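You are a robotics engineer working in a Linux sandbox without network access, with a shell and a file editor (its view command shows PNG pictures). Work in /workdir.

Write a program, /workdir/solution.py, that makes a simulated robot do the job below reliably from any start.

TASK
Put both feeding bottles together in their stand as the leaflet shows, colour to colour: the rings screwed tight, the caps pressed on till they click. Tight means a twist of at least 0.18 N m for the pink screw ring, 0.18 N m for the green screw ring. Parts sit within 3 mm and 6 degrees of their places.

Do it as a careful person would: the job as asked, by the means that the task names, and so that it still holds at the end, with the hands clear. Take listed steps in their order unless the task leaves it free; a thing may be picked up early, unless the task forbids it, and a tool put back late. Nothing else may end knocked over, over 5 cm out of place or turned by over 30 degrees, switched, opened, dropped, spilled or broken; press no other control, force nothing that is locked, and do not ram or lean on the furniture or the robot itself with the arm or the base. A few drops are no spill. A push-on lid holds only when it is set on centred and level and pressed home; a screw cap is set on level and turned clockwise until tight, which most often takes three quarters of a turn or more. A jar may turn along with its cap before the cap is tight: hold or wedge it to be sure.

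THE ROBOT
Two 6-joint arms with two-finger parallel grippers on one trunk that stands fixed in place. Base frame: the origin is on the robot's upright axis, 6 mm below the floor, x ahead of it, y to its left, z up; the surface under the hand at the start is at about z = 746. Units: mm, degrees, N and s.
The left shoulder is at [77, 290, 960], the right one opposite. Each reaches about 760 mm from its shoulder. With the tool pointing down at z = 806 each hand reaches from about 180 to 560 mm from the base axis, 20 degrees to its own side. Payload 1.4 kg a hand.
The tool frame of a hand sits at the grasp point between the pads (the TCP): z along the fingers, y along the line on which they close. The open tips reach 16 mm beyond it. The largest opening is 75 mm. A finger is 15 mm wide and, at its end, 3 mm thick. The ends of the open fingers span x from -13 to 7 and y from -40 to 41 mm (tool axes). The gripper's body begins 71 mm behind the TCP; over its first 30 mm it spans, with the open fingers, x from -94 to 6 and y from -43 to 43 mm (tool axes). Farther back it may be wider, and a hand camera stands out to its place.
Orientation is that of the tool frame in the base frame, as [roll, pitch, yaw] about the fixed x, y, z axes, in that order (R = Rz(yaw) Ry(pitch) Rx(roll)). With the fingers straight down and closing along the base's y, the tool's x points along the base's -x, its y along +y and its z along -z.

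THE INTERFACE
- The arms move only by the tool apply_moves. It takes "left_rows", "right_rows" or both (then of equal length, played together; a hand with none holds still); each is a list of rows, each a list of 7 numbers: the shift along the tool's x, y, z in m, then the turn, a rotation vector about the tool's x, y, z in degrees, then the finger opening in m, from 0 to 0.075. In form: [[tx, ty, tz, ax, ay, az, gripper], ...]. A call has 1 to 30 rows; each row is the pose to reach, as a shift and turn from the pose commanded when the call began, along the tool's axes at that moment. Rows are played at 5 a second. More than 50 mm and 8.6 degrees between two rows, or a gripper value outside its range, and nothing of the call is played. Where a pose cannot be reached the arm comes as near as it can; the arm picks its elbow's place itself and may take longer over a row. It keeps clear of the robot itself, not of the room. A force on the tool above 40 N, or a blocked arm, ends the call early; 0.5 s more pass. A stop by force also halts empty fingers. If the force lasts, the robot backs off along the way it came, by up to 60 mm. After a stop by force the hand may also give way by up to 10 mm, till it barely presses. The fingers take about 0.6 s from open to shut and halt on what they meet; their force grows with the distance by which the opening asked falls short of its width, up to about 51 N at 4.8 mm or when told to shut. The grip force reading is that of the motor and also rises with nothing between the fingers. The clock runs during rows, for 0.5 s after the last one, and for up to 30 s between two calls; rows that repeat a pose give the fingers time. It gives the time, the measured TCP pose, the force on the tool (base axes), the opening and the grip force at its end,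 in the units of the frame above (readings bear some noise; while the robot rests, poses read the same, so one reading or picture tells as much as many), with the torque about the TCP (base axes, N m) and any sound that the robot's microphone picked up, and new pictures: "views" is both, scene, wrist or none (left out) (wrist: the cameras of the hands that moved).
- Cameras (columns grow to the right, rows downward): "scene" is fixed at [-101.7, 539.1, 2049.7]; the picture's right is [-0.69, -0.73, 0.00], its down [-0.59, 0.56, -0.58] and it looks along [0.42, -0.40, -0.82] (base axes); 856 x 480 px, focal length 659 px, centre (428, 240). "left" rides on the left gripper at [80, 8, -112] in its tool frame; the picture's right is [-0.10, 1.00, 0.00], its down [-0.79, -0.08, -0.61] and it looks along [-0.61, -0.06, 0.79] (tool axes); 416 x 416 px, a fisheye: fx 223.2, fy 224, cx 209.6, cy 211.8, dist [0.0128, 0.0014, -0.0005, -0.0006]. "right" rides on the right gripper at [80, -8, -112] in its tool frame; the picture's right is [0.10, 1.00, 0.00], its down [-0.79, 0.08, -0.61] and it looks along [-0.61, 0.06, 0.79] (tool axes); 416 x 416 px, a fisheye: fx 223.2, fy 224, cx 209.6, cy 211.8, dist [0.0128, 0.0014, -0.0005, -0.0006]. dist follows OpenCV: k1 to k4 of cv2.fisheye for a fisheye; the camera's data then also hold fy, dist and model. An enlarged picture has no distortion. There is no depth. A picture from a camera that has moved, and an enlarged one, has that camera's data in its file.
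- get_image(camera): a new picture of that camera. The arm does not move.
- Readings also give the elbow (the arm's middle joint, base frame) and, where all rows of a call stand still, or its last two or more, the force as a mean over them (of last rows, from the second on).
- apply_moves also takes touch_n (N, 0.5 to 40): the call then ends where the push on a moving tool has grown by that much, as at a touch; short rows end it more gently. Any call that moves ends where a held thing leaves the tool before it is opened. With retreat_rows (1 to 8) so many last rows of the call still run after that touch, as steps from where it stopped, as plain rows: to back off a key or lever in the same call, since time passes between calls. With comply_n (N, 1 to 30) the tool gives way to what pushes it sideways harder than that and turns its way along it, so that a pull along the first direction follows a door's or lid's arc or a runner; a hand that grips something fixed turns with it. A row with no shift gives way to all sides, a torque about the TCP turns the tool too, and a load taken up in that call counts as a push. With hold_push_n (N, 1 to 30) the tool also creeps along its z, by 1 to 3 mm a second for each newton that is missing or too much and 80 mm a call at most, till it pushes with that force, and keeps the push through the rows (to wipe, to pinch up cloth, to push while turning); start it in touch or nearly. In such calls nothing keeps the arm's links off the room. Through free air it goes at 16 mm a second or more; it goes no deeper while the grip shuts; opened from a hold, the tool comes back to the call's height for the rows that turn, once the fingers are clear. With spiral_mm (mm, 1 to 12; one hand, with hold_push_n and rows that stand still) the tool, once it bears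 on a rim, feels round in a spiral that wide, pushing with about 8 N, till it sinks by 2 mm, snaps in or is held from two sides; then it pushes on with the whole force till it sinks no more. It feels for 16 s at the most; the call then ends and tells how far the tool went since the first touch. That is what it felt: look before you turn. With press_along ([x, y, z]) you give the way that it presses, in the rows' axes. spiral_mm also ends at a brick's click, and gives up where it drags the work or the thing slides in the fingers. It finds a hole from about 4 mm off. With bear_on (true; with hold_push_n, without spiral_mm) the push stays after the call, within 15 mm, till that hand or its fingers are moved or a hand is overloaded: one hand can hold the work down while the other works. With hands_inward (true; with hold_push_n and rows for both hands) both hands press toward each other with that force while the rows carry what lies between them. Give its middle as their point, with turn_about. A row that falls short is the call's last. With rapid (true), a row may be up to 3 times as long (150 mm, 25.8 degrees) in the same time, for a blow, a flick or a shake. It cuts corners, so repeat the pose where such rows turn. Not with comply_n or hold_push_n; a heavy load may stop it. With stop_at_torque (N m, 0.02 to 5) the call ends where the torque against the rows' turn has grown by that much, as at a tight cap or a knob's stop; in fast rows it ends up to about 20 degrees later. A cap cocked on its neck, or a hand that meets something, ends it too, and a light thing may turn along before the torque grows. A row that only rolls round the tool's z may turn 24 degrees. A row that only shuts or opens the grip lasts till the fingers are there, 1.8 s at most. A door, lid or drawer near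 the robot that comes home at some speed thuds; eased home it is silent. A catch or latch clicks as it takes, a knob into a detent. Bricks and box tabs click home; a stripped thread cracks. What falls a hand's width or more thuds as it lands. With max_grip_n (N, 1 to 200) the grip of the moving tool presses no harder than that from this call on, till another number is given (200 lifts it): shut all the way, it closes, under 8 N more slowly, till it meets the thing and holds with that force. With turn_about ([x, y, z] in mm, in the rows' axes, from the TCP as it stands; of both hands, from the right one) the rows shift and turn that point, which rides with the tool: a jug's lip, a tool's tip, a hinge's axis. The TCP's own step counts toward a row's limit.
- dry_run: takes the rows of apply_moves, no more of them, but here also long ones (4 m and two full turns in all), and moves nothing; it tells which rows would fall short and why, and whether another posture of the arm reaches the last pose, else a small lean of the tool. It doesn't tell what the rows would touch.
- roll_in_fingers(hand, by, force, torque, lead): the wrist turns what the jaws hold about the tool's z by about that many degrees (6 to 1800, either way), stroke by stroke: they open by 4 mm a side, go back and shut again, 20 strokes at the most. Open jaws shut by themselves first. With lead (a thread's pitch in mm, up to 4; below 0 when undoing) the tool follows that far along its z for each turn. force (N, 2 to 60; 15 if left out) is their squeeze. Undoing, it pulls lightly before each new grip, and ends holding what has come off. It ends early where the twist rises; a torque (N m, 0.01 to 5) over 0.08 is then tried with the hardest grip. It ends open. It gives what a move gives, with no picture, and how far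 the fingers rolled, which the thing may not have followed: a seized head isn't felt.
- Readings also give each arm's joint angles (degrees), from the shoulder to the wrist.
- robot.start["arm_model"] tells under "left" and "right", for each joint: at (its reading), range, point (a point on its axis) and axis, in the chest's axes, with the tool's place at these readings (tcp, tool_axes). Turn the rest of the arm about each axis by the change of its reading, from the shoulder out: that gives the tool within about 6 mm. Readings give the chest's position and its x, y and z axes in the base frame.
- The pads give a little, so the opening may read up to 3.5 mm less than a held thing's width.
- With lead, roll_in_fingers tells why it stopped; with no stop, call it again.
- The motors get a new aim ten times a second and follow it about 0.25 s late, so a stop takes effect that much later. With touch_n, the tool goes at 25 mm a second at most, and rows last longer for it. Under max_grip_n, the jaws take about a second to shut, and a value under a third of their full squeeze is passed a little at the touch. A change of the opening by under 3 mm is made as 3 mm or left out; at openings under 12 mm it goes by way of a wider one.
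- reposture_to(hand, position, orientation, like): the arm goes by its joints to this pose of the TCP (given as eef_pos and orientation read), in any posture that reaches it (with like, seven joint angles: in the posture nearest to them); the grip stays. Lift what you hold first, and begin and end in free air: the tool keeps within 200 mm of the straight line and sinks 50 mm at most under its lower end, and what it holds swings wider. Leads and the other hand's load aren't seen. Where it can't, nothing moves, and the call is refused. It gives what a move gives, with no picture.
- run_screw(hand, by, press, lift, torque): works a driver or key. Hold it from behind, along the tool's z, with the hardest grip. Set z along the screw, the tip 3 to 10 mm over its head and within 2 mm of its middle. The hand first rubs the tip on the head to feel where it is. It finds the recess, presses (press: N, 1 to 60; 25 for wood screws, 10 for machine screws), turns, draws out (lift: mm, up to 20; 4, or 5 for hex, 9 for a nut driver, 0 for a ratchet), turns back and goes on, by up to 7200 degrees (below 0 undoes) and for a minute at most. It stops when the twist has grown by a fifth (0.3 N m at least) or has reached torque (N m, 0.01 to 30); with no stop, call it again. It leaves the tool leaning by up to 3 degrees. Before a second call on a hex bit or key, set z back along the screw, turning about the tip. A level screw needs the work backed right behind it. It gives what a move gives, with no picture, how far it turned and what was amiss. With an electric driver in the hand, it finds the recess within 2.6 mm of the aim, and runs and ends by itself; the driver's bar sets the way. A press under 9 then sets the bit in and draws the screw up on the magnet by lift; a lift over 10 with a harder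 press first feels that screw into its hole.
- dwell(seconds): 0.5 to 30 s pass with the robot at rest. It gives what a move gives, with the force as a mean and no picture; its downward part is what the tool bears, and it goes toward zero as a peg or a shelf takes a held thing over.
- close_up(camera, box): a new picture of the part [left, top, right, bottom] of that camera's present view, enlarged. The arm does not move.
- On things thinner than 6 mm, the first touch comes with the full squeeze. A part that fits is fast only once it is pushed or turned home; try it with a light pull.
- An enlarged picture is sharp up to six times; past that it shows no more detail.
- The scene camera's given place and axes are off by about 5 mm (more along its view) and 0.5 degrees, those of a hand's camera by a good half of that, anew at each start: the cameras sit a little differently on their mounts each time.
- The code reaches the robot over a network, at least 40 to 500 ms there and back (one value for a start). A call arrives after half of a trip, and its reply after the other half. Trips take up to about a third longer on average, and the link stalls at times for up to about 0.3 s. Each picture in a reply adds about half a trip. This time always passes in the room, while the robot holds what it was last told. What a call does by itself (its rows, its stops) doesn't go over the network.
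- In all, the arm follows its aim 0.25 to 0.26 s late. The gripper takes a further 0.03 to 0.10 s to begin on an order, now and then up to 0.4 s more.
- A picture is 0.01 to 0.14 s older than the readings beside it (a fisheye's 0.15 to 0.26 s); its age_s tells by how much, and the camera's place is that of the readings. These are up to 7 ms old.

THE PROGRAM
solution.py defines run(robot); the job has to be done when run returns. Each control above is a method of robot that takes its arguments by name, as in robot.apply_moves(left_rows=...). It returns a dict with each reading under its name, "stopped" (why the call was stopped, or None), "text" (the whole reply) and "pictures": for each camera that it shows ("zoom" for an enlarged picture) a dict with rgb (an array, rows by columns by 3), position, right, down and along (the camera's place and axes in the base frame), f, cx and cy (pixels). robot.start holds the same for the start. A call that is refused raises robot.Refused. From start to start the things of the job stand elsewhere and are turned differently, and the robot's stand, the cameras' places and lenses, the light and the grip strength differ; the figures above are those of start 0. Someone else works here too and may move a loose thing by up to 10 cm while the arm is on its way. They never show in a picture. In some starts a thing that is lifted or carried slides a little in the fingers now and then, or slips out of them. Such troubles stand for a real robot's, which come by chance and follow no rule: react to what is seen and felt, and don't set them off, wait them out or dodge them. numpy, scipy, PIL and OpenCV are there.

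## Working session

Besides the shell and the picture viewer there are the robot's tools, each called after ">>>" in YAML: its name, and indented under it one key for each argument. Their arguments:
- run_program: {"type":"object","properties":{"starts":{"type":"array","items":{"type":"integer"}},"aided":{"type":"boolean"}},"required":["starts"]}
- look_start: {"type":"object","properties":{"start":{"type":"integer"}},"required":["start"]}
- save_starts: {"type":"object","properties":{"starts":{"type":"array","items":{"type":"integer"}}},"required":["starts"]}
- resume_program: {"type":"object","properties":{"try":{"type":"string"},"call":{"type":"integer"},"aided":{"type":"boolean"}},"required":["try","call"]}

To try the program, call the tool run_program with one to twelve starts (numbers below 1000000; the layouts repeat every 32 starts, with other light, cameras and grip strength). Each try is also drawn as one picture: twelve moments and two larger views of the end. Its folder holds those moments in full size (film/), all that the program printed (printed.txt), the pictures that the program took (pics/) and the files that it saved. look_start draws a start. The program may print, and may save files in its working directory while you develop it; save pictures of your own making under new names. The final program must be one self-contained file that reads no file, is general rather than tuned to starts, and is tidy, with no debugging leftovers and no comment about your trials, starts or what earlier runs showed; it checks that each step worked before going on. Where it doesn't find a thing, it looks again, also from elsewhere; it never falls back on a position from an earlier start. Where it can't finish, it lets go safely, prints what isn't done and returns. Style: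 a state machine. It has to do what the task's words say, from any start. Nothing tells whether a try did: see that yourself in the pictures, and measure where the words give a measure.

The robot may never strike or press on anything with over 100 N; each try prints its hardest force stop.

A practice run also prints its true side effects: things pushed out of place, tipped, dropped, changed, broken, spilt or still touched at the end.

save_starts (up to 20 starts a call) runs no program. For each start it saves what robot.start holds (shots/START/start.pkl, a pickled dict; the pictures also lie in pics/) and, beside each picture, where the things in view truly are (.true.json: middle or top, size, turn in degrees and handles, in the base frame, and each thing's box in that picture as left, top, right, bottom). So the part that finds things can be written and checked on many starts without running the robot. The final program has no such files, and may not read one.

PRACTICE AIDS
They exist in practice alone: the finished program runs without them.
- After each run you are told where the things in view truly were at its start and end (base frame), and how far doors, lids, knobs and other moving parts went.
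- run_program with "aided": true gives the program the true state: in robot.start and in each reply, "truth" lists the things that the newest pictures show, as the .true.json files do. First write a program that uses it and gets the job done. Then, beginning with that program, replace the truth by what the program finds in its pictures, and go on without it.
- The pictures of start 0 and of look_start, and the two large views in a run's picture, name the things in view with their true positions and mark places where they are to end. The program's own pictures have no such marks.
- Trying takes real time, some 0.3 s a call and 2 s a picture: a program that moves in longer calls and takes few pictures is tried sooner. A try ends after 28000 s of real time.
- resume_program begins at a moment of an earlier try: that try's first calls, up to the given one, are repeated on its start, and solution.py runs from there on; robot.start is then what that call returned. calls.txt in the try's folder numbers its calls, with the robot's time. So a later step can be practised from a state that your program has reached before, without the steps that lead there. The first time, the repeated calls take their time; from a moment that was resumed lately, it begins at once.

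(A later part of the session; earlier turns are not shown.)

```bash
cd /workdir && cat src/30*.py
```

```text
# ---------------------------------------------------------------- pictures

# Each colour is a stretch in the plane (log R/G, log B/G), measured from the colour of the table.
COLOURS = {
    "table": ((-0.03, 0.04), (0.02, -0.04)),
    "grey": ((0.08, -0.14), (0.17, -0.27)),
    "pink": ((0.34, -0.11), (1.50, 0.42)),
    "green": ((-0.16, -0.48), (-1.30, -1.20)),
    "blue": ((-0.25, 0.10), (-1.30, 0.70)),
    "amber": ((0.27, -0.62), (0.52, -1.50)),
    "wood": ((0.27, -0.43), (0.60, -0.88)),
}
TINT_RANGE, TINT_CELLS = 1.6, 256
import collections; TRACES = collections.deque(maxlen=1)  # DEBUG


def colour_tables():
    """For each colour, how surely a tint belongs to it."""
    axis = np.linspace(-TINT_RANGE, TINT_RANGE, TINT_CELLS)
    grid = np.stack(np.meshgrid(axis, axis, indexing="ij"), axis=-1)
    weights = {}
    for name, ends in COLOURS.items():
        start, way = np.array(ends[0]), np.subtract(ends[1], ends[0])
        share = np.clip((grid - start) @ way / (way @ way), 0, 1)
        weights[name] = np.exp(-norm(grid - start - share[..., None] * way, axis=-1) / 0.025)
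    total = sum(weights.values())
    weights["amber"] += weights["wood"] / 2  # where it gleams, amber is as pale as wood
    return {name: np.float32(weight / total) for name, weight in weights.items()}


COLOUR_TABLES = colour_tables()


def tints_of(rgb):
    logs = np.log(cv2.GaussianBlur(np.float32(rgb), (0, 0), 0.7) + 6)
    return np.dstack([logs[..., 0] - logs[..., 1], logs[..., 2] - logs[..., 1]])


def commonest_tint(rgb, pixels):
    tints = sample(tints_of(rgb), pixels)
    alike = norm(tints[:, None] - tints, axis=2) < 0.06
    return np.median(tints[alike[np.argmax(alike.sum(axis=1))]], axis=0)


def sample(image, pixels):
    flat = np.float32(pixels.reshape(pixels.shape[0], -1, 2))
    values = cv2.remap(image, flat, None, cv2.INTER_LINEAR, borderMode=cv2.BORDER_REPLICATE)
    return values.reshape(pixels.shape[:-1] + image.shape[2:])


class Picture:
    """A picture with its lens and the pose of its camera (x right, y down, z along the view)."""

    def __init__(self, shot, place, table_tint):
        self.rgb = np.float32(shot["rgb"])
        self.focal = np.array([shot["f"], shot.get("fy", shot["f"])])
        self.centre = np.array([shot["cx"], shot["cy"]]) - 0.5
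        self.fisheye = shot.get("dist")
        self.place, self.table_tint = place, table_tint
        self._colours = {}

    @cached_property
    def _cells(self):
        scaled = (tints_of(self.rgb) - self.table_tint + TINT_RANGE) / (2 * TINT_RANGE) * (TINT_CELLS - 1)
        return np.clip(scaled + 0.5, 0, TINT_CELLS - 1).astype(int)

    def colour(self, name):
        """How surely each pixel has that colour."""
        if name not in self._colours:
            self._colours[name] = COLOUR_TABLES[name][self._cells[..., 0], self._cells[..., 1]]
        return self._colours[name]

    def _bend(self, angle):
        k1, k2, k3, k4 = self.fisheye
        square = np.minimum(angle * angle, 2.5)
        return 1 + square * (k1 + square * (k2 + square * (k3 + square * k4)))

    def project(self, points):
        local = (points - self.place[:3, 3]) @ self.place[:3, :3]
        if self.fisheye is None:
            return local[..., :2] / np.maximum(local[..., 2:], 5.0) * self.focal + self.centre
        off_axis = np.hypot(local[..., :1], local[..., 1:2]) + 1e-9
        angle = np.arctan2(off_axis, local[..., 2:])
        return local[..., :2] * (angle * self._bend(angle) / off_axis) * self.focal + self.centre

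    def rays(self, pixels):
        flat = (pixels - self.centre) / self.focal
        radius = norm(flat, axis=-1, keepdims=True) + 1e-9
        angle = np.arctan(radius) if self.fisheye is None else radius / self._bend(radius / self._bend(radius))
        return np.concatenate([flat / radius * np.sin(angle), np.cos(angle)], axis=-1) @ self.place[:3, :3].T

    def on_level(self, pixels, height):
        """Where the rays through these pixels meet a level plane."""
        rays = self.rays(pixels)
        return self.place[:3, 3] + rays * (height - self.place[2, 3]) / np.minimum(rays[..., 2:], -1e-3)

    def scale(self, point):
        """Pixels per mm near a point."""
        local = (point - self.place[:3, 3]) @ self.place[:3, :3]
        return self.focal[0] / max(local[2] if self.fisheye is None else norm(local), 20)

    def shows(self, pixels):
        """Which pixels lie in the picture."""
        inside = ((pixels > 3) & (pixels < np.array(self.rgb.shape[1::-1]) - 4)).all(axis=-1)
        if self.fisheye is not None:
            inside &= norm((pixels - self.centre) / self.focal, axis=-1) < 1.06
        return inside

    def cover(self, pieces):
        """A mask of the pixels that these convex pieces cover."""
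        mask = np.zeros(self.rgb.shape[:2], np.uint8)
        if ((pieces - self.place[:3, 3]) @ self.place[:3, 2]).min() > 5:
            for piece in np.int32(np.clip(self.project(pieces), -8000, 8000) * 4):
                cv2.fillConvexPoly(mask, cv2.convexHull(piece), 1, shift=2)
        return mask


# ---------------------------------------------------------------- fitting a shape to a picture

# What an edge counts for that shows, but not by the part's colour.
UNCOLOURED = 0.7


@dataclass
class Fit:
    """A pose found in a picture.

    The weight is the inverse covariance of a step that nudges it. Of the coloured outline, the share
    seen was in view and the share support was found; detail also counts the edges without a colour,
    and filled is the share that has the right colour just inside it.
    """
    pose: np.ndarray
    weight: np.ndarray
    support: float = 0.0
    detail: float = 0.0
    seen: float = 0.0
    filled: float = 0.0

    @property
    def good(self):
        return self.support > 0.62 and self.seen > 0.15

    @property
    def merit(self):
        return (0.8 * self.support + 0.2 * self.detail) * min(1, self.seen + 0.3)


def trace(picture, frame, edges):
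    """Points of an outline in the room and in the picture, with its normals in the picture."""
    points = apply(frame, edges.points)
    pixels = picture.project(points)
    along = picture.project(points + 0.1 * edges.tangents @ frame[:3, :3].T) - pixels
    outward = picture.project(points + 0.1 * edges.outward @ frame[:3, :3].T) - pixels
    normals = unit(along[:, ::-1] * [1, -1])
    return points, pixels, normals * np.where((normals * outward).sum(axis=1) < 0, -1, 1)[:, None]


def best_slide(picture, pixels, normals, colours, reach, stride):
    """The shift in the picture that lays an outline best on the borders of its colours."""
    steps = np.arange(-np.ceil(reach / stride), np.ceil(reach / stride) + 1) * stride
    slides = np.stack(np.meshgrid(steps, steps), axis=-1).reshape(-1, 2)
    score = np.zeros(len(slides))
    for name in set(colours) - {"any"}:
        chosen = colours == name
        share = cv2.GaussianBlur(picture.colour(name), (0, 0), stride / 2)
        spots, across = pixels[chosen][:, None] + slides, stride * normals[chosen][:, None]
        score += np.maximum(sample(share, spots - across) - sample(share, spots + across), 0).sum(axis=0)
    return slides[np.argmax(score * (1 - 0.25 * (norm(slides, axis=1) / reach) ** 2))]


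def find_edges(picture, pixels, normals, colours, reach):
    """How far along its normal each edge truly lies, and how surely it was found there."""
    offsets, found = np.zeros(len(pixels)), np.zeros(len(pixels), bool)
    stride = max(1.0, reach / 10)
    steps = np.arange(-np.ceil(reach / stride) - 3, np.ceil(reach / stride) + 4) * stride
    for name in set(colours) - {"any"}:
        chosen = colours == name
        share = sample(picture.colour(name), pixels[chosen][:, None] + normals[chosen][:, None] * steps[:, None])
        means = (share[:, :-2] + share[:, 1:-1] + share[:, 2:]) / 3
        fall = means[:, :-4] - means[:, 4:]
        best = np.argmax(fall * np.exp(-0.3 * (steps[3:-3] / reach) ** 2), axis=1)
        offsets[chosen], found[chosen] = steps[3:-3][best], fall[np.arange(len(best)), best] > 0.4
    if reach < 4:
        offsets *= found
        steps = np.arange(-5, 5.1, 0.5)
        values = sample(picture.rgb, pixels[:, None] + normals[:, None] * (offsets[:, None] + steps)[..., None])
        slopes = gaussian_filter1d(values, 1.5, axis=1, order=1)
        hues = slopes - np.where(colours == "any", 0, 0.6)[:, None, None] * slopes.mean(axis=2, keepdims=True)
        strength = norm(hues, axis=2)
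        best = 5 + np.argmax(strength[:, 5:-5], axis=1)
        before, peak, after = (strength[np.arange(len(best)), best + k] for k in (-1, 0, 1))
        offsets += steps[best] + np.clip(0.25 * (before - after) / (before - 2 * peak + after - 1e-9), -0.5, 0.5)
        found = (peak >= np.maximum(before, after)) * np.where(found, peak > 1, UNCOLOURED * (peak > 3))
    return offsets, found


def edge_slopes(picture, frame, points, pixels, normals):
    """How each edge moves along its normal when the pose is nudged."""
    moves = np.stack([((picture.project(points + 0.05 * axis) - pixels) * normals).sum(axis=1) / 0.05 for axis in (X, Y, Z)], axis=1)
    return np.c_[moves, np.radians(np.cross(points - frame[:3, 3], moves))]


def fit_shape(picture, shape, colour, guess, doubt, hidden, blends):
    """Fits a shape near a guessed pose with that covariance.

    hidden(points) tells which points can't be seen, and blends(points) which show against the shape's own colour.
    """
    middle = apply(guess, shape.middle)
    scale = picture.scale(middle)

    def visible_edges(frame):
        edges = shape.outline(apply(inverse(frame), picture.place[:3, 3]), colour, max(1.0, 2.0 / scale))
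        points = apply(frame, edges.points)
        shown, coloured = picture.shows(picture.project(points)) & ~hidden(points), (edges.colours != "any").sum()
        edges.colours = np.where(blends(points), "any", edges.colours)
        return edges.part(shown), (shown & (edges.colours != "any")).sum() / max(coloured, 1)

    frame = guess
    edges, seen = visible_edges(frame)
    if len(edges.points) < 10:
        return Fit(guess, np.zeros((6, 6)))
    few = edges.part(slice(None, None, len(edges.points) // 80 + 1))
    points, pixels, normals = trace(picture, frame, few)
    slopes = edge_slopes(picture, frame, points, pixels, normals)
    reach = 2.8 * np.sqrt((slopes @ doubt * slopes).sum(axis=1).max())
    stride = max(2.0, 2.5 * scale, reach / 16)
    if reach > 3 * stride:
        slide = best_slide(picture, pixels, normals, few.colours, reach, stride)
        moves = (picture.project(middle + np.eye(3)) - picture.project(middle)).T @ lever(middle - guess[:3, 3])[:3]
        frame = nudged(guess, doubt @ moves.T @ np.linalg.solve(moves @ doubt @ moves.T + np.eye(2), slide))
        reach = 3 * stride
    reaches = [3.0, 3.0, 3.0]
    while reaches[0] < 0.8 * reach:
        reaches.insert(0, reaches[0] * 1.6)
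    prior = np.diag(1 / np.r_[np.ones(6), 0.15, 0.4] ** 2)
    prior[:6, :6] = np.linalg.inv(doubt)
    for count, reach in enumerate(reaches):
        if count == len(reaches) - 2:
            edges, seen = visible_edges(frame)
        plain = edges.colours == "any"
        if (~plain).sum() < 10:
            return Fit(guess, np.zeros((6, 6)))
        points, pixels, normals = trace(picture, frame, edges)
        offsets, found = find_edges(picture, pixels, normals, edges.colours, reach)
        slopes = np.c_[edge_slopes(picture, frame, points, pixels, normals), ~plain, plain]
        noise = max(reach / 3 - 0.5, 0.5) * np.sqrt(max(1, len(pixels) / 80)) * np.where(plain, 2, 1)
        step = np.zeros(8)
        for tolerance in (reach / 2, reach / 4, reach / 5):
            weights = found / (1 + ((offsets - slopes @ step) / tolerance) ** 2) ** 2 / noise ** 2
            weight = slopes.T @ (weights[:, None] * slopes)
            step = np.linalg.solve(weight + prior, slopes.T @ (weights * offsets) + prior @ np.r_[step_between(frame, guess), 0, 0])
        frame = nudged(frame, step)
    agree = found * (abs(offsets - slopes @ step) < max(0.9, 0.45 * scale))
    weight = weight[:6, :6] - weight[:6, 6:] @ np.linalg.solve((weight + prior)[6:, 6:], weight[6:, :6])
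    TRACES.append((picture, pixels, agree))  # DEBUG
    inside = pixels - max(2, 1.5 * scale) * normals
    filled = sum(sample(picture.colour(name), inside[edges.colours == name]).sum() for name in set(edges.colours[~plain]))
    support = min(agree[~plain].mean(), 2 * (agree[~plain] == 1).mean())
    return Fit(frame, weight, support, (agree > 0).mean(), seen, filled / (~plain).sum())
```

```bash
cd /workdir && cat src/50*.py; cat dev/hooks.py; cat dev/x_drop.py dev/x_roll.py
```

```text
# ---------------------------------------------------------------- moving an arm

class Trouble(Exception):
    """A step did not work as planned."""


class Arm(ArmModel):
    """Moves a soft arm with friction: each joint is commanded ahead of where it is to be."""
    # How far each joint trails its command (degrees): by dry friction, and by friction and droop for each N m of weight.
    DRY_FRICTION = np.array([0.43, 0.37, 0.6, 1.17, 0.98, 0.82])
    LOAD_FRICTION = np.array([0, 0.128, 0.066, 0.15, 0.6, 0])
    DROOP = np.array([0, 0.026, 0.04, 0.2, 0.2, 0])
    STIFFNESS = np.radians([80, 80, 80, 10, 10, 10])
    SWEEP = np.array([7.0, 7.0, 6.0, 4.5, 4.0, 3.5])
    ERROR_WEIGHTS = np.array([1, 1, 0.45, 0.5, 0.5, 0.3])
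    STICTION = np.array([[0.08, 0.35, 0.1, 0.3, 0.08, 0.05], [0.07, 0.05, -0.15, 0, 0.1, 0.05]])

    def __init__(self, name, body):
        super().__init__(name)
        self.body = body
        self.stiction = self.STICTION.copy()
        self.read(body.robot.start)
        self.command, self.gap, self.in_step = self.readings, WIDE_OPEN, True
        self.width, self.way_out = 0.0, None

    def read(self, reply):
        joints = reply[f"{self.name}_joint angles"]
        readings = np.array([-self.side * joints[0], joints[1], joints[3] - 90, joints[4] - 90,
                             self.side * (joints[5] - 90), self.side * joints[6]])
        rotation = Rotation.from_euler("xyz", reply[f"{self.name}_orientation"], degrees=True).as_matrix()
        miss = step_between(self.shoulder @ tool_frame(readings), pose(rotation, reply[f"{self.name}_eef_pos"]))
        slopes = jacobian(readings)
        readings = readings + np.linalg.solve(slopes.T @ slopes + 2 * np.eye(6), slopes.T @ miss)
        self.ways = np.clip(self.ways + (readings - self.readings) / 0.12, -1, 1)
        self.readings, self.torques, self.reply = readings, weight_torques(readings), reply
        self.opening = reply[f"{self.name}_grip_width"]
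        self.wrench = np.r_[reply[f"{self.name}_wrist_force"], reply[f"{self.name}_torque"]]
        self.nudge(0)

    def play(self, commands, rest=1, **options):
        """Plays joint commands as rows, in as many calls as it takes."""
        steps = []
        for start, end in itertools.pairwise([self.command, *np.clip(commands, LOWEST, HIGHEST)]):
            step = step_between(tool_frame(start), tool_frame(end))
            steps.extend(np.linspace(start, end, int(max(norm(step[:3]) / 45, norm(step[3:]) / 8)) + 2)[1:])
        steps += steps[-1:] * rest
        while steps:
            moves = inverse(tool_frame(self.command)) @ tool_frame(np.array(steps[:30]))
            rows = [np.r_[move[:3, 3] / 1000, turn_of(move), self.gap / 1000].tolist() for move in moves]
            rows = list(itertools.takewhile(lambda row: norm(row[3:6]) < 165, rows))
            reply = self.body.call("apply_moves", **{f"{self.name}_rows": rows}, **options)
            self.command, steps = steps[len(rows) - 1], steps[len(rows):]
            if reply["stopped"]:
                for arm in self.body.arms:
                    arm.command = arm.readings
                raise Trouble(reply["stopped"])
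            if "out of reach" in reply["text"]:
                self.command, self.in_step = self.readings, False
                raise Trouble(f"the {self.name} arm fell short")

    def get_in_step(self):
        """Makes the commanded pose known again after rows that fell short."""
        if not self.in_step:
            try:
                self.body.call("reposture_to", hand=self.name, position=self.reply[f"{self.name}_eef_pos"],
                               orientation=self.reply[f"{self.name}_orientation"], like=self.reply[f"{self.name}_joint angles"])
            except Trouble:
                return
            self.command, self.in_step = self.readings, True

    def lag(self, readings):
        """How far ahead each joint has to be commanded to bear its weight, and how much more to get it moving."""
        torques = weight_torques(readings)
        return -self.DROOP * torques, self.DRY_FRICTION + self.LOAD_FRICTION * abs(torques)

    def follow(self, path, push=0.0, **options):
        """Goes through true joint angles, one set a row, while the tool pushes down with that force."""
        ways, commands = np.zeros(6), []
        for start, end in itertools.pairwise([self.readings] + [self.readings_for(angles) for angles in path]):
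            ways += np.minimum(abs(end - start) / 0.1, 1) * (np.sign(end - start) - ways)
            droop, friction = self.lag(end)
            pushing = joint_torques(end + self.errors[self.OFFSETS], np.r_[-push * Z, 0, 0, 0]) / self.STIFFNESS
            commands.append(end + droop + ways * friction + pushing)
        self.play(commands, **options)

    def travel(self, waypoints, pace=30):
        """Goes by way of sets of true joint angles, gently at both ends."""
        points, self.stiction = np.array([self.angles, *waypoints]), (self.stiction + self.STICTION) / 2
        lengths = np.r_[0, np.cumsum(norm(np.diff(points, axis=0) * self.SWEEP, axis=1))]
        count = int(lengths[-1] / pace) + 3
        gone = np.cumsum(np.minimum(np.minimum(np.arange(count), np.arange(count)[::-1]) + 0.7, 3))
        self.follow(np.array([np.interp(gone / gone[-1] * lengths[-1], lengths, joint) for joint in points.T]).T, rest=2)

    def line(self, target, pace=12):
        """Takes the tool straight to a pose, by about pace mm a row."""
        step = step_between(self.tool, target)
        count = int(max(norm(step[:3]) / pace, norm(step[3:]) / 4)) + 2
        self.follow(self.angles_for(np.array([nudged(self.tool, step * share) for share in np.linspace(0, 1, count)[1:]])), rest=2)

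    def settle(self, target, tolerance=1.0, point=np.zeros(3), tries=10):
        """Jogs the joints that help most till the tool, judged at a point in its frame, is at the target."""
        goal, joints, misses = self.angles_for(target), np.arange(6), []
        for _ in range(tries):
            slopes = self.ERROR_WEIGHTS[:, None] * (lever(self.tool[:3, :3] @ point) @ jacobian(self.angles))
            error, effects = slopes @ (goal - self.angles), (slopes ** 2).sum(axis=0)
            misses.append(norm(error))
            if misses[-1] < tolerance or (len(misses) > 4 and np.ptp(misses[-4:]) < 0.1 * misses[-1]):
                return
            jogs, before, (droop, friction) = [], self.readings, self.lag(self.readings)
            for chosen in list(itertools.product((0, 1), repeat=6))[1:]:
                used = slopes * chosen
                jog = np.linalg.solve(used.T @ used + np.diag(0.02 * effects), used.T @ error)
                jogs.append((norm(used @ jog - error) ** 2 + effects * chosen @ (0.02 * jog ** 2 + (0.05 * friction) ** 2), jog))
            jog = min(jogs, key=lambda option: option[0])[1]
            ways, rising = np.sign(jog), np.int32(jog > 0)
            calm = before + droop + jog + 0.3 * ways * friction
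            peak = before + droop + jog + ways * (friction + self.stiction[rising, joints])
            self.play([calm, peak, peak, calm], rest=0)
            learnt = self.stiction[rising, joints] + 0.7 * ways * (jog - self.readings + before)
            self.stiction[rising, joints] = np.clip(learnt, -0.7 * friction, friction)
            tolerance *= 1.06

    def relax(self):
        """Stops pushing on whatever the tool touches."""
        for _ in range(3):
            droop, friction = self.lag(self.readings)
            if np.any(abs(self.command - self.readings - droop) > 0.7 * friction):
                self.play(np.linspace(self.command, self.readings + droop, 3)[1:], rest=0)

    def shut(self, force):
        self.gap = 0.0
        self.play([self.command], max_grip_n=force)
        self.width = self.opening

    def holds(self):
        """Whether the fingers are still about as far apart as when they shut on something."""
        return self.gap == 0 and self.opening > max(0.5 * self.width, 3)

    def take(self, thing):
        """Makes a thing the load; the pads have centred it and brought its axis into their plane."""
        hold = inverse(self.tool) @ thing.pose
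        axis = unit(hold[:3, 2] * [1, 0, 1])
        origin = apply(about(PAD, swing(hold[:3, 2], axis)), hold[:3, 3])
        self.load, self.hold = thing, pose(np.c_[np.cross(Y, axis), Y, axis], origin * [1, 0, 1])
        thing.become(HELD)
        self.nudge(0)

    def open(self, gap):
        self.relax()
        self.gap, self.load = gap, None
        self.play([self.command], rest=0)

    def back_out(self):
        """Goes back the way it came to something."""
        way_out, self.way_out = self.way_out, None
        if way_out is not None:
            self.line(way_out)


class Body:
    """The robot with its two arms."""

    def __init__(self, robot):
        self.robot = robot
        self.arms = [Arm(name, self) for name in SIDES]
        self.sounds = []

    def call(self, control, **arguments):
        try:
            reply = getattr(self.robot, control)(**arguments)
        except self.robot.Refused as refusal:
            raise Trouble(f"{control} was refused: {refusal}") from refusal
        if "left_eef_pos" in reply:
            for arm in self.arms:
                arm.read(reply)
        self.sounds += [line for line in reply["text"].splitlines() if line.startswith("heard")]
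        return reply


# ======== development hooks
import os, pickle, time, sys
np.set_printoptions(suppress=True, precision=1, linewidth=220)
START = int(os.getcwd().split('start')[-1].split('_')[0])
class DEV: calls = 0; truth = None; log = open('log.txt', 'w'); moved = set(); aided = False; watch = False; verbose = False
def note(*a): print(DEV.calls, *a, file=DEV.log, flush=True)
def wrap(cls, name):
    def deco(f):
        old = getattr(cls, name); setattr(cls, name, lambda *a, **k: f(old, *a, **k))
    return deco
@wrap(Body, 'call')
def _(old, self, control, **k):
    DEV.calls += 1
    if control == 'apply_moves' and DEV.aided and DEV.watch: k['views'] = 'wrist'
    r = old(self, control, **k)
    if 'truth' in r: DEV.truth = r['truth']['things'] if isinstance(r['truth'], dict) else r['truth']
    ex = [l for l in r['text'].split('\n') if not l.startswith(('left_', 'right_', 'time_s', 'chest', 'left joints allow', 'right joints allow', 'picture', 'stops so far'))]
    if ex and control not in ('close_up', 'get_image'): note('   !!', control, [e[:200] for e in ex])
    return r
def true_error(thing, frame):
    c = apply(frame, thing.shape.middle); ts = [t for t in (DEV.truth or []) if t['name'].endswith(thing.kind) and (thing.colour not in ('pink', 'green') or thing.colour in t['name'])]
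    if not ts: return ''
    t = min(ts, key=lambda t: norm(t['centre'] - c)); return f"err {c - t['centre']} tilt {angle_between(frame[:3, 2], Z):.0f}/{t['tilt']}"
@wrap(Eyes, '_view')
def _(old, self, arm, shot):
    v = old(self, arm, shot); v.number = DEV.calls; v.drawn = cv2.resize(shot['rgb'][..., ::-1], None, fx=1.5, fy=1.5); v.lines = 0; save_view(v); v.shot = {k: x for k, x in shot.items() if k != 'rgb'}; cv2.imwrite(f'v/{v.number:04d}.png', shot['rgb']); return v
def save_view(v): os.makedirs('v', exist_ok=True); cv2.imwrite(f'v/{v.number:04d}.jpg', v.drawn)
def draw_fit(v, thing, fit):
    if not hasattr(fit, 'trace') or getattr(fit, 'drawn', 0): return
    fit.drawn = 1; _, px, ok = fit.trace
    for u, a in zip(px, ok): cv2.circle(v.drawn, tuple(np.int32(((u + .5) * 1.5 - .5) * 16)), 12, (0, 255, 255) if a == 1 else (255, 255, 0) if a else (0, 0, 255), -1, 16, 4)
    v.lines += 1; cv2.putText(v.drawn, f'{thing} {fit.support:.2f} {fit.seen:.2f}', (4, 620 - 16 * v.lines), 0, .5, (255, 255, 0)); save_view(v)
@wrap(Eyes, 'fit')
def _(old, self, view, thing, *a, **k):
    TRACES.clear(); f = old(self, view, thing, *a, **k)
    if TRACES: f.trace = TRACES[0]
    return f
@wrap(Eyes, 'measure')
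def _(old, self, view, thing, *a, **k):
    f = old(self, view, thing, *a, **k)
    if not f.good and (f.seen > .6 or view.fisheye is None): note('   miss', thing, f'{f.support:.2f} {f.seen:.2f}'); draw_fit(view, thing, f)
    return f
@wrap(Eyes, '_fit_new')
def _(old, self, view, thing, tilt, guess):
    f = old(self, view, thing, tilt, guess)
    if view.fisheye is None and f.support > .6: note('     cand', thing, tilt, f'{f.support:.2f} {f.detail:.2f} {f.seen:.2f}')
    return f
@wrap(Belief, 'correct')
def _(old, self, slopes, miss, weight):
    DEV.surprise = miss @ np.linalg.solve(np.eye(6) + weight @ self.doubt_about(slopes), weight) @ miss
    return old(self, slopes, miss, weight)
@wrap(Eyes, 'learn')
def _(old, self, view, thing, fit):
    old(self, view, thing, fit); draw_fit(view, thing, fit)
    if view.fisheye is None or DEV.surprise > 12 or thing.kind == 'leaflet': note('   saw', view.arm.name[0], thing, f'{fit.support:.2f} {fit.seen:.2f} s{DEV.surprise:.0f}', thing.middle, true_error(thing, thing.pose))
@wrap(Thing, 'become')
def _(old, self, state):
    if state == LOST and self.state != HELD: note('   LOST', self)
    old(self, state)
@wrap(World, 'lay')
def _(old, self, thing, frame, tilt, *a): note('   FOUND', thing, tilt); old(self, thing, frame, tilt, *a)
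def report(world):
    for arm in world.arms: note(arm.name, np.array2string(np.delete(arm.errors, np.r_[12:18]), precision=2))
    note('table', round(world.table.height, 1))
    for t in world.things: note(' ', t, t.state, *((t.middle, true_error(t, t.pose)) if t.pose is not None else ()))

import zlib, io
def off(a, b): return step_between(b, a)
@wrap(Arm, 'settle')
def _(old, self, target, *a, **k):
    e, n = off(self.tool, target), DEV.calls; old(self, target, *a, **k); note('   settle', e, '->', off(self.tool, target), DEV.calls - n)
@wrap(Arm, 'line')
def _(old, self, target, *a, **k): old(self, target, *a, **k); note('   line', off(self.tool, target), 'F', self.wrench[:3], self.opening)
@wrap(Arm, 'shut')
def _(old, self, *a): old(self, *a); note('   shut', self.opening)
@wrap(Arm, 'follow')
def _(old, self, path, *a, **k):
    old(self, path, *a, **k)
    if DEV.state in (State.TIGHTEN, State.PRESS, State.SCREW):
        o = DEV.job.world.other(self)
        note('   follow', off(self.tool, self.base @ tool_frame(path[-1])), 'lead', self.command - self.readings, 'W', self.wrench * [1, 1, 1, 10, 10, 10], *((o.wrench * [1, 1, 1, 10, 10, 10], o.command - o.readings) if DEV.state == State.TIGHTEN else ()))
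@wrap(Eyes, 'find_in_hand')
def _(old, self, view):
    arm = view.arm; h = arm.hold; DEV.fits = []; r = old(self, view); f = max(DEV.fits, key=lambda f: f.merit); draw_fit(view, arm.load, f)
    P = shift(apply(inverse(h), PAD))
    note('   in hand', r, arm.load, f'{f.support:.2f} {f.seen:.2f}', [f is g for g in DEV.fits].index(True), off(arm.hold @ P, h @ P), true_error(arm.load, arm.load.pose) if DEV.aided else ''); return r
@wrap(Eyes, 'find_at')
def _(old, self, view, thing, frame):
    DEV.fits = []; r = old(self, view, thing, frame)
    if not r: draw_fit(view, thing, DEV.fits[0])
    P = shift(thing.part.holds[0] * Z if thing.kind in PARTS else 0 * Z)
    note('   find_at', r, thing, [f'{f.support:.2f} {f.seen:.2f}' for f in DEV.fits], off(thing.pose @ P, frame @ P)); return r
DEV.fits = []; DEV.state = None
@wrap(Eyes, 'fit')
def _(old, self, *a, **k): f = old(self, *a, **k); DEV.fits = DEV.fits[-40:] + [f]; return f
DEV.cases = open('cases.pkl', 'wb')
@wrap(Eyes, 'fit')
def _(old, self, view, thing, guess, doubt, shape=None):
    f = old(self, view, thing, guess, doubt, shape); w = self.world; fr = sys._getframe(); names = []
    while fr: names.append(fr.f_code.co_name); fr = fr.f_back
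    pickle.dump(dict(n=view.number, shot=view.shot, place=view.place, tint=view.table_tint, i=w.things.index(thing), guess=guess, doubt=doubt, share=shape and shape.factors[1], why=[n for n in names if n not in ('_', '<lambda>', '<genexpr>')][:3],
                     things=[(t.pose, t.state) for t in w.things], arms=[(a.base, a.angles, a.opening) for a in w.arms], fit=(f.pose, f.support, f.seen)), DEV.cases); DEV.cases.flush(); return f
DEV.moves = open('moves.pkl', 'wb')
@wrap(Arm, 'play')
def _(old, self, commands, *a, **k):
    fr = sys._getframe(); names = []
    while fr: names.append(fr.f_code.co_name); fr = fr.f_back
    d = dict(arm=self.name, why=[n for n in names if n not in ('_', '<lambda>')][:3], c0=self.command, r0=self.readings, commands=np.array(commands), t0=self.reply['time_s'], stiction=np.copy(self.stiction))
    old(self, commands, *a, **k)
    pickle.dump(dict(d, n=DEV.calls, c1=self.command, r1=self.readings, wrench=self.wrench, opening=self.opening, t1=self.reply['time_s'], load=self.load and self.load.kind), DEV.moves); DEV.moves.flush()
class Pk(pickle.Pickler):
    def persistent_id(s, o):
        if o is DEV.robot: return ('robot',)
        if isinstance(o, type) and globals().get(o.__name__) is o and o.__module__ == Job.__module__: return ('cls', o.__name__)
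        if isinstance(o, np.ndarray) and o.size > 100000: return ('img', o.shape)
class Unpk(pickle.Unpickler):
    def persistent_load(s, p): return DEV.robot if p[0] == 'robot' else globals()[p[1]] if p[0] == 'cls' else np.zeros(p[1], np.float32)
_print = print
def print(*a, **k):
    if 'file' not in k: note('PRINT', *a); a = (DEV.calls,) + a
    _print(*a, **k)
@wrap(Job, 'step')
def _(old, self, state):
    os.makedirs('st', exist_ok=True); b = io.BytesIO(); Pk(b).dump((self, state, DEV.calls)); open(f'st/{DEV.calls:04d}_{state.name}', 'wb').write(zlib.compress(b.getvalue(), 1))
    DEV.state, m = state, self.move
    extra = (m.arm.name, m.thing, 'to', m.support or m.rest[:3, 3], f'cost {m.cost:.0f} alpha {np.degrees(np.arctan2(-m.grip[2, 0], -m.grip[2, 2])):.0f} h {apply(m.grip, PAD)[2]:.0f}', m.arm.angles_for(m.thing.pose @ m.grip).round(), f'turned {m.thing.turned:.0f} proud {m.thing.proud:.1f}' * (m.thing.state == SEATED)) if state == State.PICK else ()
    note(state.name, *extra); return old(self, state)
Job.MOST_SETBACKS = 4
def run(robot):
    DEV.robot = robot; DEV.aided = 'truth' in robot.start
    if robot.start['time_s'] > 0:
        import glob
        job, state, DEV.calls = Unpk(io.BytesIO(zlib.decompress(open(glob.glob('/workdir/runs/' + open('/workdir/dev/resume.txt').read().strip())[0], 'rb').read()))).load()
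    else: job, state = Job(robot), State.SURVEY
    DEV.job = job
    try: job.run(state)
    except Exception as e:
        import traceback; note(traceback.format_exc()); _print('CRASH', repr(e)[:200])
    finally: report(job.world); note('cpu', time.process_time())
Job.MOST_SETBACKS = 6
DEV.rng = np.random.default_rng(START); DEV.drop = None; DEV.drops = 0
@wrap(Job, 'pick')
def _(old, self):
    r = old(self); DEV.drop = None
    if r == State.LIFT and DEV.drops < 3 and DEV.rng.random() < .22: DEV.drop = DEV.rng.choice(['lift', 'go', 'go', 'go'])
    return r
@wrap(Arm, 'follow')
def _(old, self, path, *a, **k):
    if self.load and len(path) > 3 and (DEV.drop, DEV.state) in (('lift', State.LIFT), ('go', State.CARRY), ('go', State.CLAMP)):
        DEV.drop = None; DEV.drops += 1; n = DEV.rng.integers(1, len(path) - 1); old(self, path[:n], rest=0)
        self.gap = min(self.opening + 14, 75); old(self, path[n:n + 1]); self.gap = 0; self.play([self.command] * 3)
        raise Trouble(f"DROP {self.load} {n}/{len(path)} {self.load.middle}")
    old(self, path, *a, **k)
@wrap(Job, 'choose')
def _(old, self): return State.FINISH if DEV.calls > 760 else old(self)
@wrap(Job, 'choose')
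def _(old, self):
    w, p = self.world, self.planner; p.note_table()
    if any(t.state == LOST for t in [w.stand, *w.parts]): return State.SEARCH if self.searches < 6 else State.DONE
    self.searches = 0
    b = Thing('bottle', 'pink', w.bottles[0].seat_on(w.stand))
    for t in w.parts[2:4]:
        c = p.transfer(t, b).cost; print('tube', t.middle, round(heading(t.pose[:3, 2])), c)
        if c == np.inf and DEV.calls < 110:
            self.move = min((p.rolling(t, a) for a in w.arms), key=lambda m: m.cost); print('roll', self.move.cost, self.move.drag, self.move.arm.angles_for(t.pose @ self.move.grip))
            return State.ROLL if self.move.cost < np.inf else State.DONE
    return State.DONE
@wrap(Arm, 'line')
def _(old, self, *a, **k):
    old(self, *a, **k)
    if DEV.state == State.ROLL: DEV.job.eyes.wide(self)
```

```bash
cd /workdir && cat src/20*.py | sed -n 95,210p; cat tools/rollmap.py
```

```text
        for i in np.flatnonzero(normals[:, 0] > 0.01):
            cosine = (radii[i] - normals[i, 1] * (eye[2] - heights[i]) / normals[i, 0]) / max(distance, 1e-6)
            for angle in bearing + np.arccos(cosine) * np.array([1, -1]) if abs(cosine) < 1 else ():
                start, end = spun(self.profile[i:i + 2], [angle, angle])
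                count = int(norm(np.cross(end - start, unit(eye - start))) / spacing)
                along, angles = start + np.outer((np.arange(count) + 0.5) / count, end - start), np.full(count, angle)
                pieces.append((along, spun(ways[i], angles), spun(normals[i], angles), colour if self.faces[i] == PAINT else "any"))
        edges = Outline.joined(pieces)
        steps = np.arange(1.5, max(self.height, 50), 2.0)[:, None] * unit(eye - edges.points)[:, None]
        covered = self.distance(edges.points[:, None] + steps).min(axis=1) < -0.4
        if GLASS not in self.faces:
            covered |= (self.distance(edges.points[:, None] - steps).min(axis=1) < -0.4) & (edges.colours != "any")
        return edges.part(~covered)


class Squashed:
    """A soft shape that the fingers have narrowed along its y axis."""

    def __init__(self, shape, share):
        self.shape, self.factors = shape, np.array([1, share, 1])
        self.middle, self.size = shape.middle, shape.size

    def outline(self, eye, colour, spacing):
        edges = self.shape.outline(eye / self.factors, colour, spacing)
        return Outline(edges.points * self.factors, edges.tangents * self.factors, edges.outward, edges.colours)


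class Convex:
    """The convex solid round some corners."""
    rests = (0,)

    def __init__(self, corners):
        self.corners = np.array(corners, float)
        self.hull = ConvexHull(self.corners)
        self.planes = np.unique(np.round(self.hull.equations, 4), axis=0)
        self.middle = (self.corners.min(axis=0) + self.corners.max(axis=0)) / 2
        self.size = norm(self.corners - self.middle, axis=1).max()
        self.pieces = self.painted = self.corners[None]

    def distance(self, points):
        return (points @ self.planes[:, :3].T + self.planes[:, 3]).max(axis=-1)

    def border(self, eye):
        """The ends of the edges that bound the solid as seen from the point eye."""
        facing = self.hull.equations @ np.r_[eye, 1] > 0
        return [self.corners[np.delete(self.hull.simplices[i], k)]
                for i in np.flatnonzero(facing) for k in range(3) if not facing[self.hull.neighbors[i, k]]]

    def outline(self, eye, colour, spacing):
        border, pieces = self.border(eye), []
        for start, end in border:
            count = int(norm(end - start) / spacing) + 1
            points = start + np.outer((np.arange(count) + 0.5) / count, end - start)
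            pieces.append((points, np.tile(unit(end - start), (count, 1)), unit(points - np.mean(border, axis=(0, 1))), colour))
        return Outline.joined(pieces)


class LeafletShape(Convex):
    """A board that leans back along its x axis. Only its lower part shows against the table."""
    HALF_WIDTH, DEPTH, TOP = 210, 193, np.array([142, 0, 265])

    def __init__(self):
        super().__init__([point + side * self.HALF_WIDTH * Y for point in (0 * X, self.DEPTH * X, self.TOP) for side in (1, -1)])

    def border(self, eye):
        left, right = self.HALF_WIDTH * Y, -self.HALF_WIDTH * Y
        return [(left, right), (left, left + 0.4 * self.TOP), (right, right + 0.4 * self.TOP)]


class StandShape(Convex):
    """The wooden stand: its x axis runs from the pink hole to the green one."""
    HOLES = {"pink": -52 * X, "green": 52 * X}
    MARK_RADII = (29.5, 37.0)
    RADIUS, HEIGHT = 47.0, 36.0

    def __init__(self):
        super().__init__(np.vstack([circle(self.RADIUS, z, 16) + hole for hole in self.HOLES.values() for z in (0, self.HEIGHT)]))

    def outline(self, eye, colour, spacing):
        pieces = []
        for (name, hole), (radius, way) in itertools.product(self.HOLES.items(), zip(self.MARK_RADII, (-1, 1))):
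            radial = circle(1, 0, max(12, int(6.3 * radius / spacing)))
            pieces.append((hole + radius * radial + self.HEIGHT * Z, np.cross(Z, radial), way * radial, name))
        return Outline.joined(pieces)


def box(*spans):
    return Convex(list(itertools.product(*spans)))


# The rests are the tilts of a part's axis at which it can stand or lie on the table.
SHAPES = {
    "stand": StandShape(),
    "leaflet": LeafletShape(),
    "block": box((-60, 60), (-28, 28), (0, 36)),
    "bottle": Lathe((0, 0, GLASS), (23.5, 0, GLASS), (26, 2.5, GLASS), (26.15, 60, PAINT), (26.15, 92, GLASS),
                    (26, 98, GLASS), (23.7, 104, GLASS), (17.5, 111, GLASS), (18, 114, GLASS), (18, 126, GLASS),
                    (15.8, 126, HOLLOW), (15.8, 110, HOLLOW), (0, 110), rests=(0, 90, 180)),
    "tube": Lathe((0, 0), (3.8, 0), (5, 2), (5, 80), (14.6, 92), (15, 98), (18, 98), (18, 104), (9.5, 104),
                  (9.2, 108.7), (7.5, 112), (5.3, 112, HOLLOW), (5.3, 106, HOLLOW), (0, 106), rests=(82.3,)),
    "tube's head": Lathe((0, 98), (18, 98), (18, 104), (9.5, 104), (9.2, 108.7), (7.5, 112),
                         (5.3, 112, HOLLOW), (5.3, 106, HOLLOW), (0, 106), rests=()),
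    "teat": Lathe((0, 0), (18, 0), (18, 2.6), (13.7, 2.6), (13.2, 13.5), (12.6, 15.5), (10.5, 20.9), (5.9, 26.7),
                  (5.5, 30.6), (6, 34.9), (4.5, 38.8), (0, 40), rests=(0, 110.4)),
    "ring": Lathe((19, 20.5, HOLLOW), (19, 0), (24.4, 0), (24.4, 16.2), (22, 16.2), (22, 21.8), (20.8, 23.5),
                  (14, 23.5, HOLLOW), (14, 20.5, HOLLOW), (19, 20.5), rests=(0, 90, 180)),
    "cap": Lathe((0, 0), (25, 0), (25, 28.4), (22.6, 40.3), (17.2, 48.9), (0, 50), rests=(0, 90, 101.4, 180)),
}


def resting(shape, tilt, bearing):
    """The pose of a shape that rests on the plane z = 0 with its middle over the origin."""
    frame = spin(Z, bearing) @ spin(Y, tilt)
    return shift(-np.r_[apply(frame, shape.middle)[:2], apply(frame, shape.corners)[:, 2].min()]) @ frame


import sys; sys.path.insert(0,'/workdir/tools'); from plan0 import *
n=int(sys.argv[1]); w=make(n); p=Planner(w); p.note_table()
for b in w.bottles: b.move(b.seat_on(w.stand))
t=max(w.parts[2:4],key=lambda t:t.middle[0]); o=[x for x in w.parts[2:4] if x is not t][0]; o.move(o.seat_on(w.bottles[1])); o.mount(w.bottles[1])
P=t.pose; apex=apply(P,-30*Z); s=1 if apply(about(apex,5*Z)@P,100*Z)[0]<apply(P,100*Z)[0] else -1
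for a in range(0,50,10):
    t.move(about(apex,s*a*Z)@P); m=p.transfer(t,w.bottles[0]); r=p.rolling(t,w.arms[0])
    print(n,a,t.middle,round(heading(t.pose[:3,2])),'take %.0f h%.0f'%(m.cost,apply(m.grip,PAD)[2]),'roll %.0f %.0f'%(r.cost,norm(r.drag)),'room %.0f'%w.room(apply(t.pose,t.shape.skin),[t]).min(),flush=True)
```

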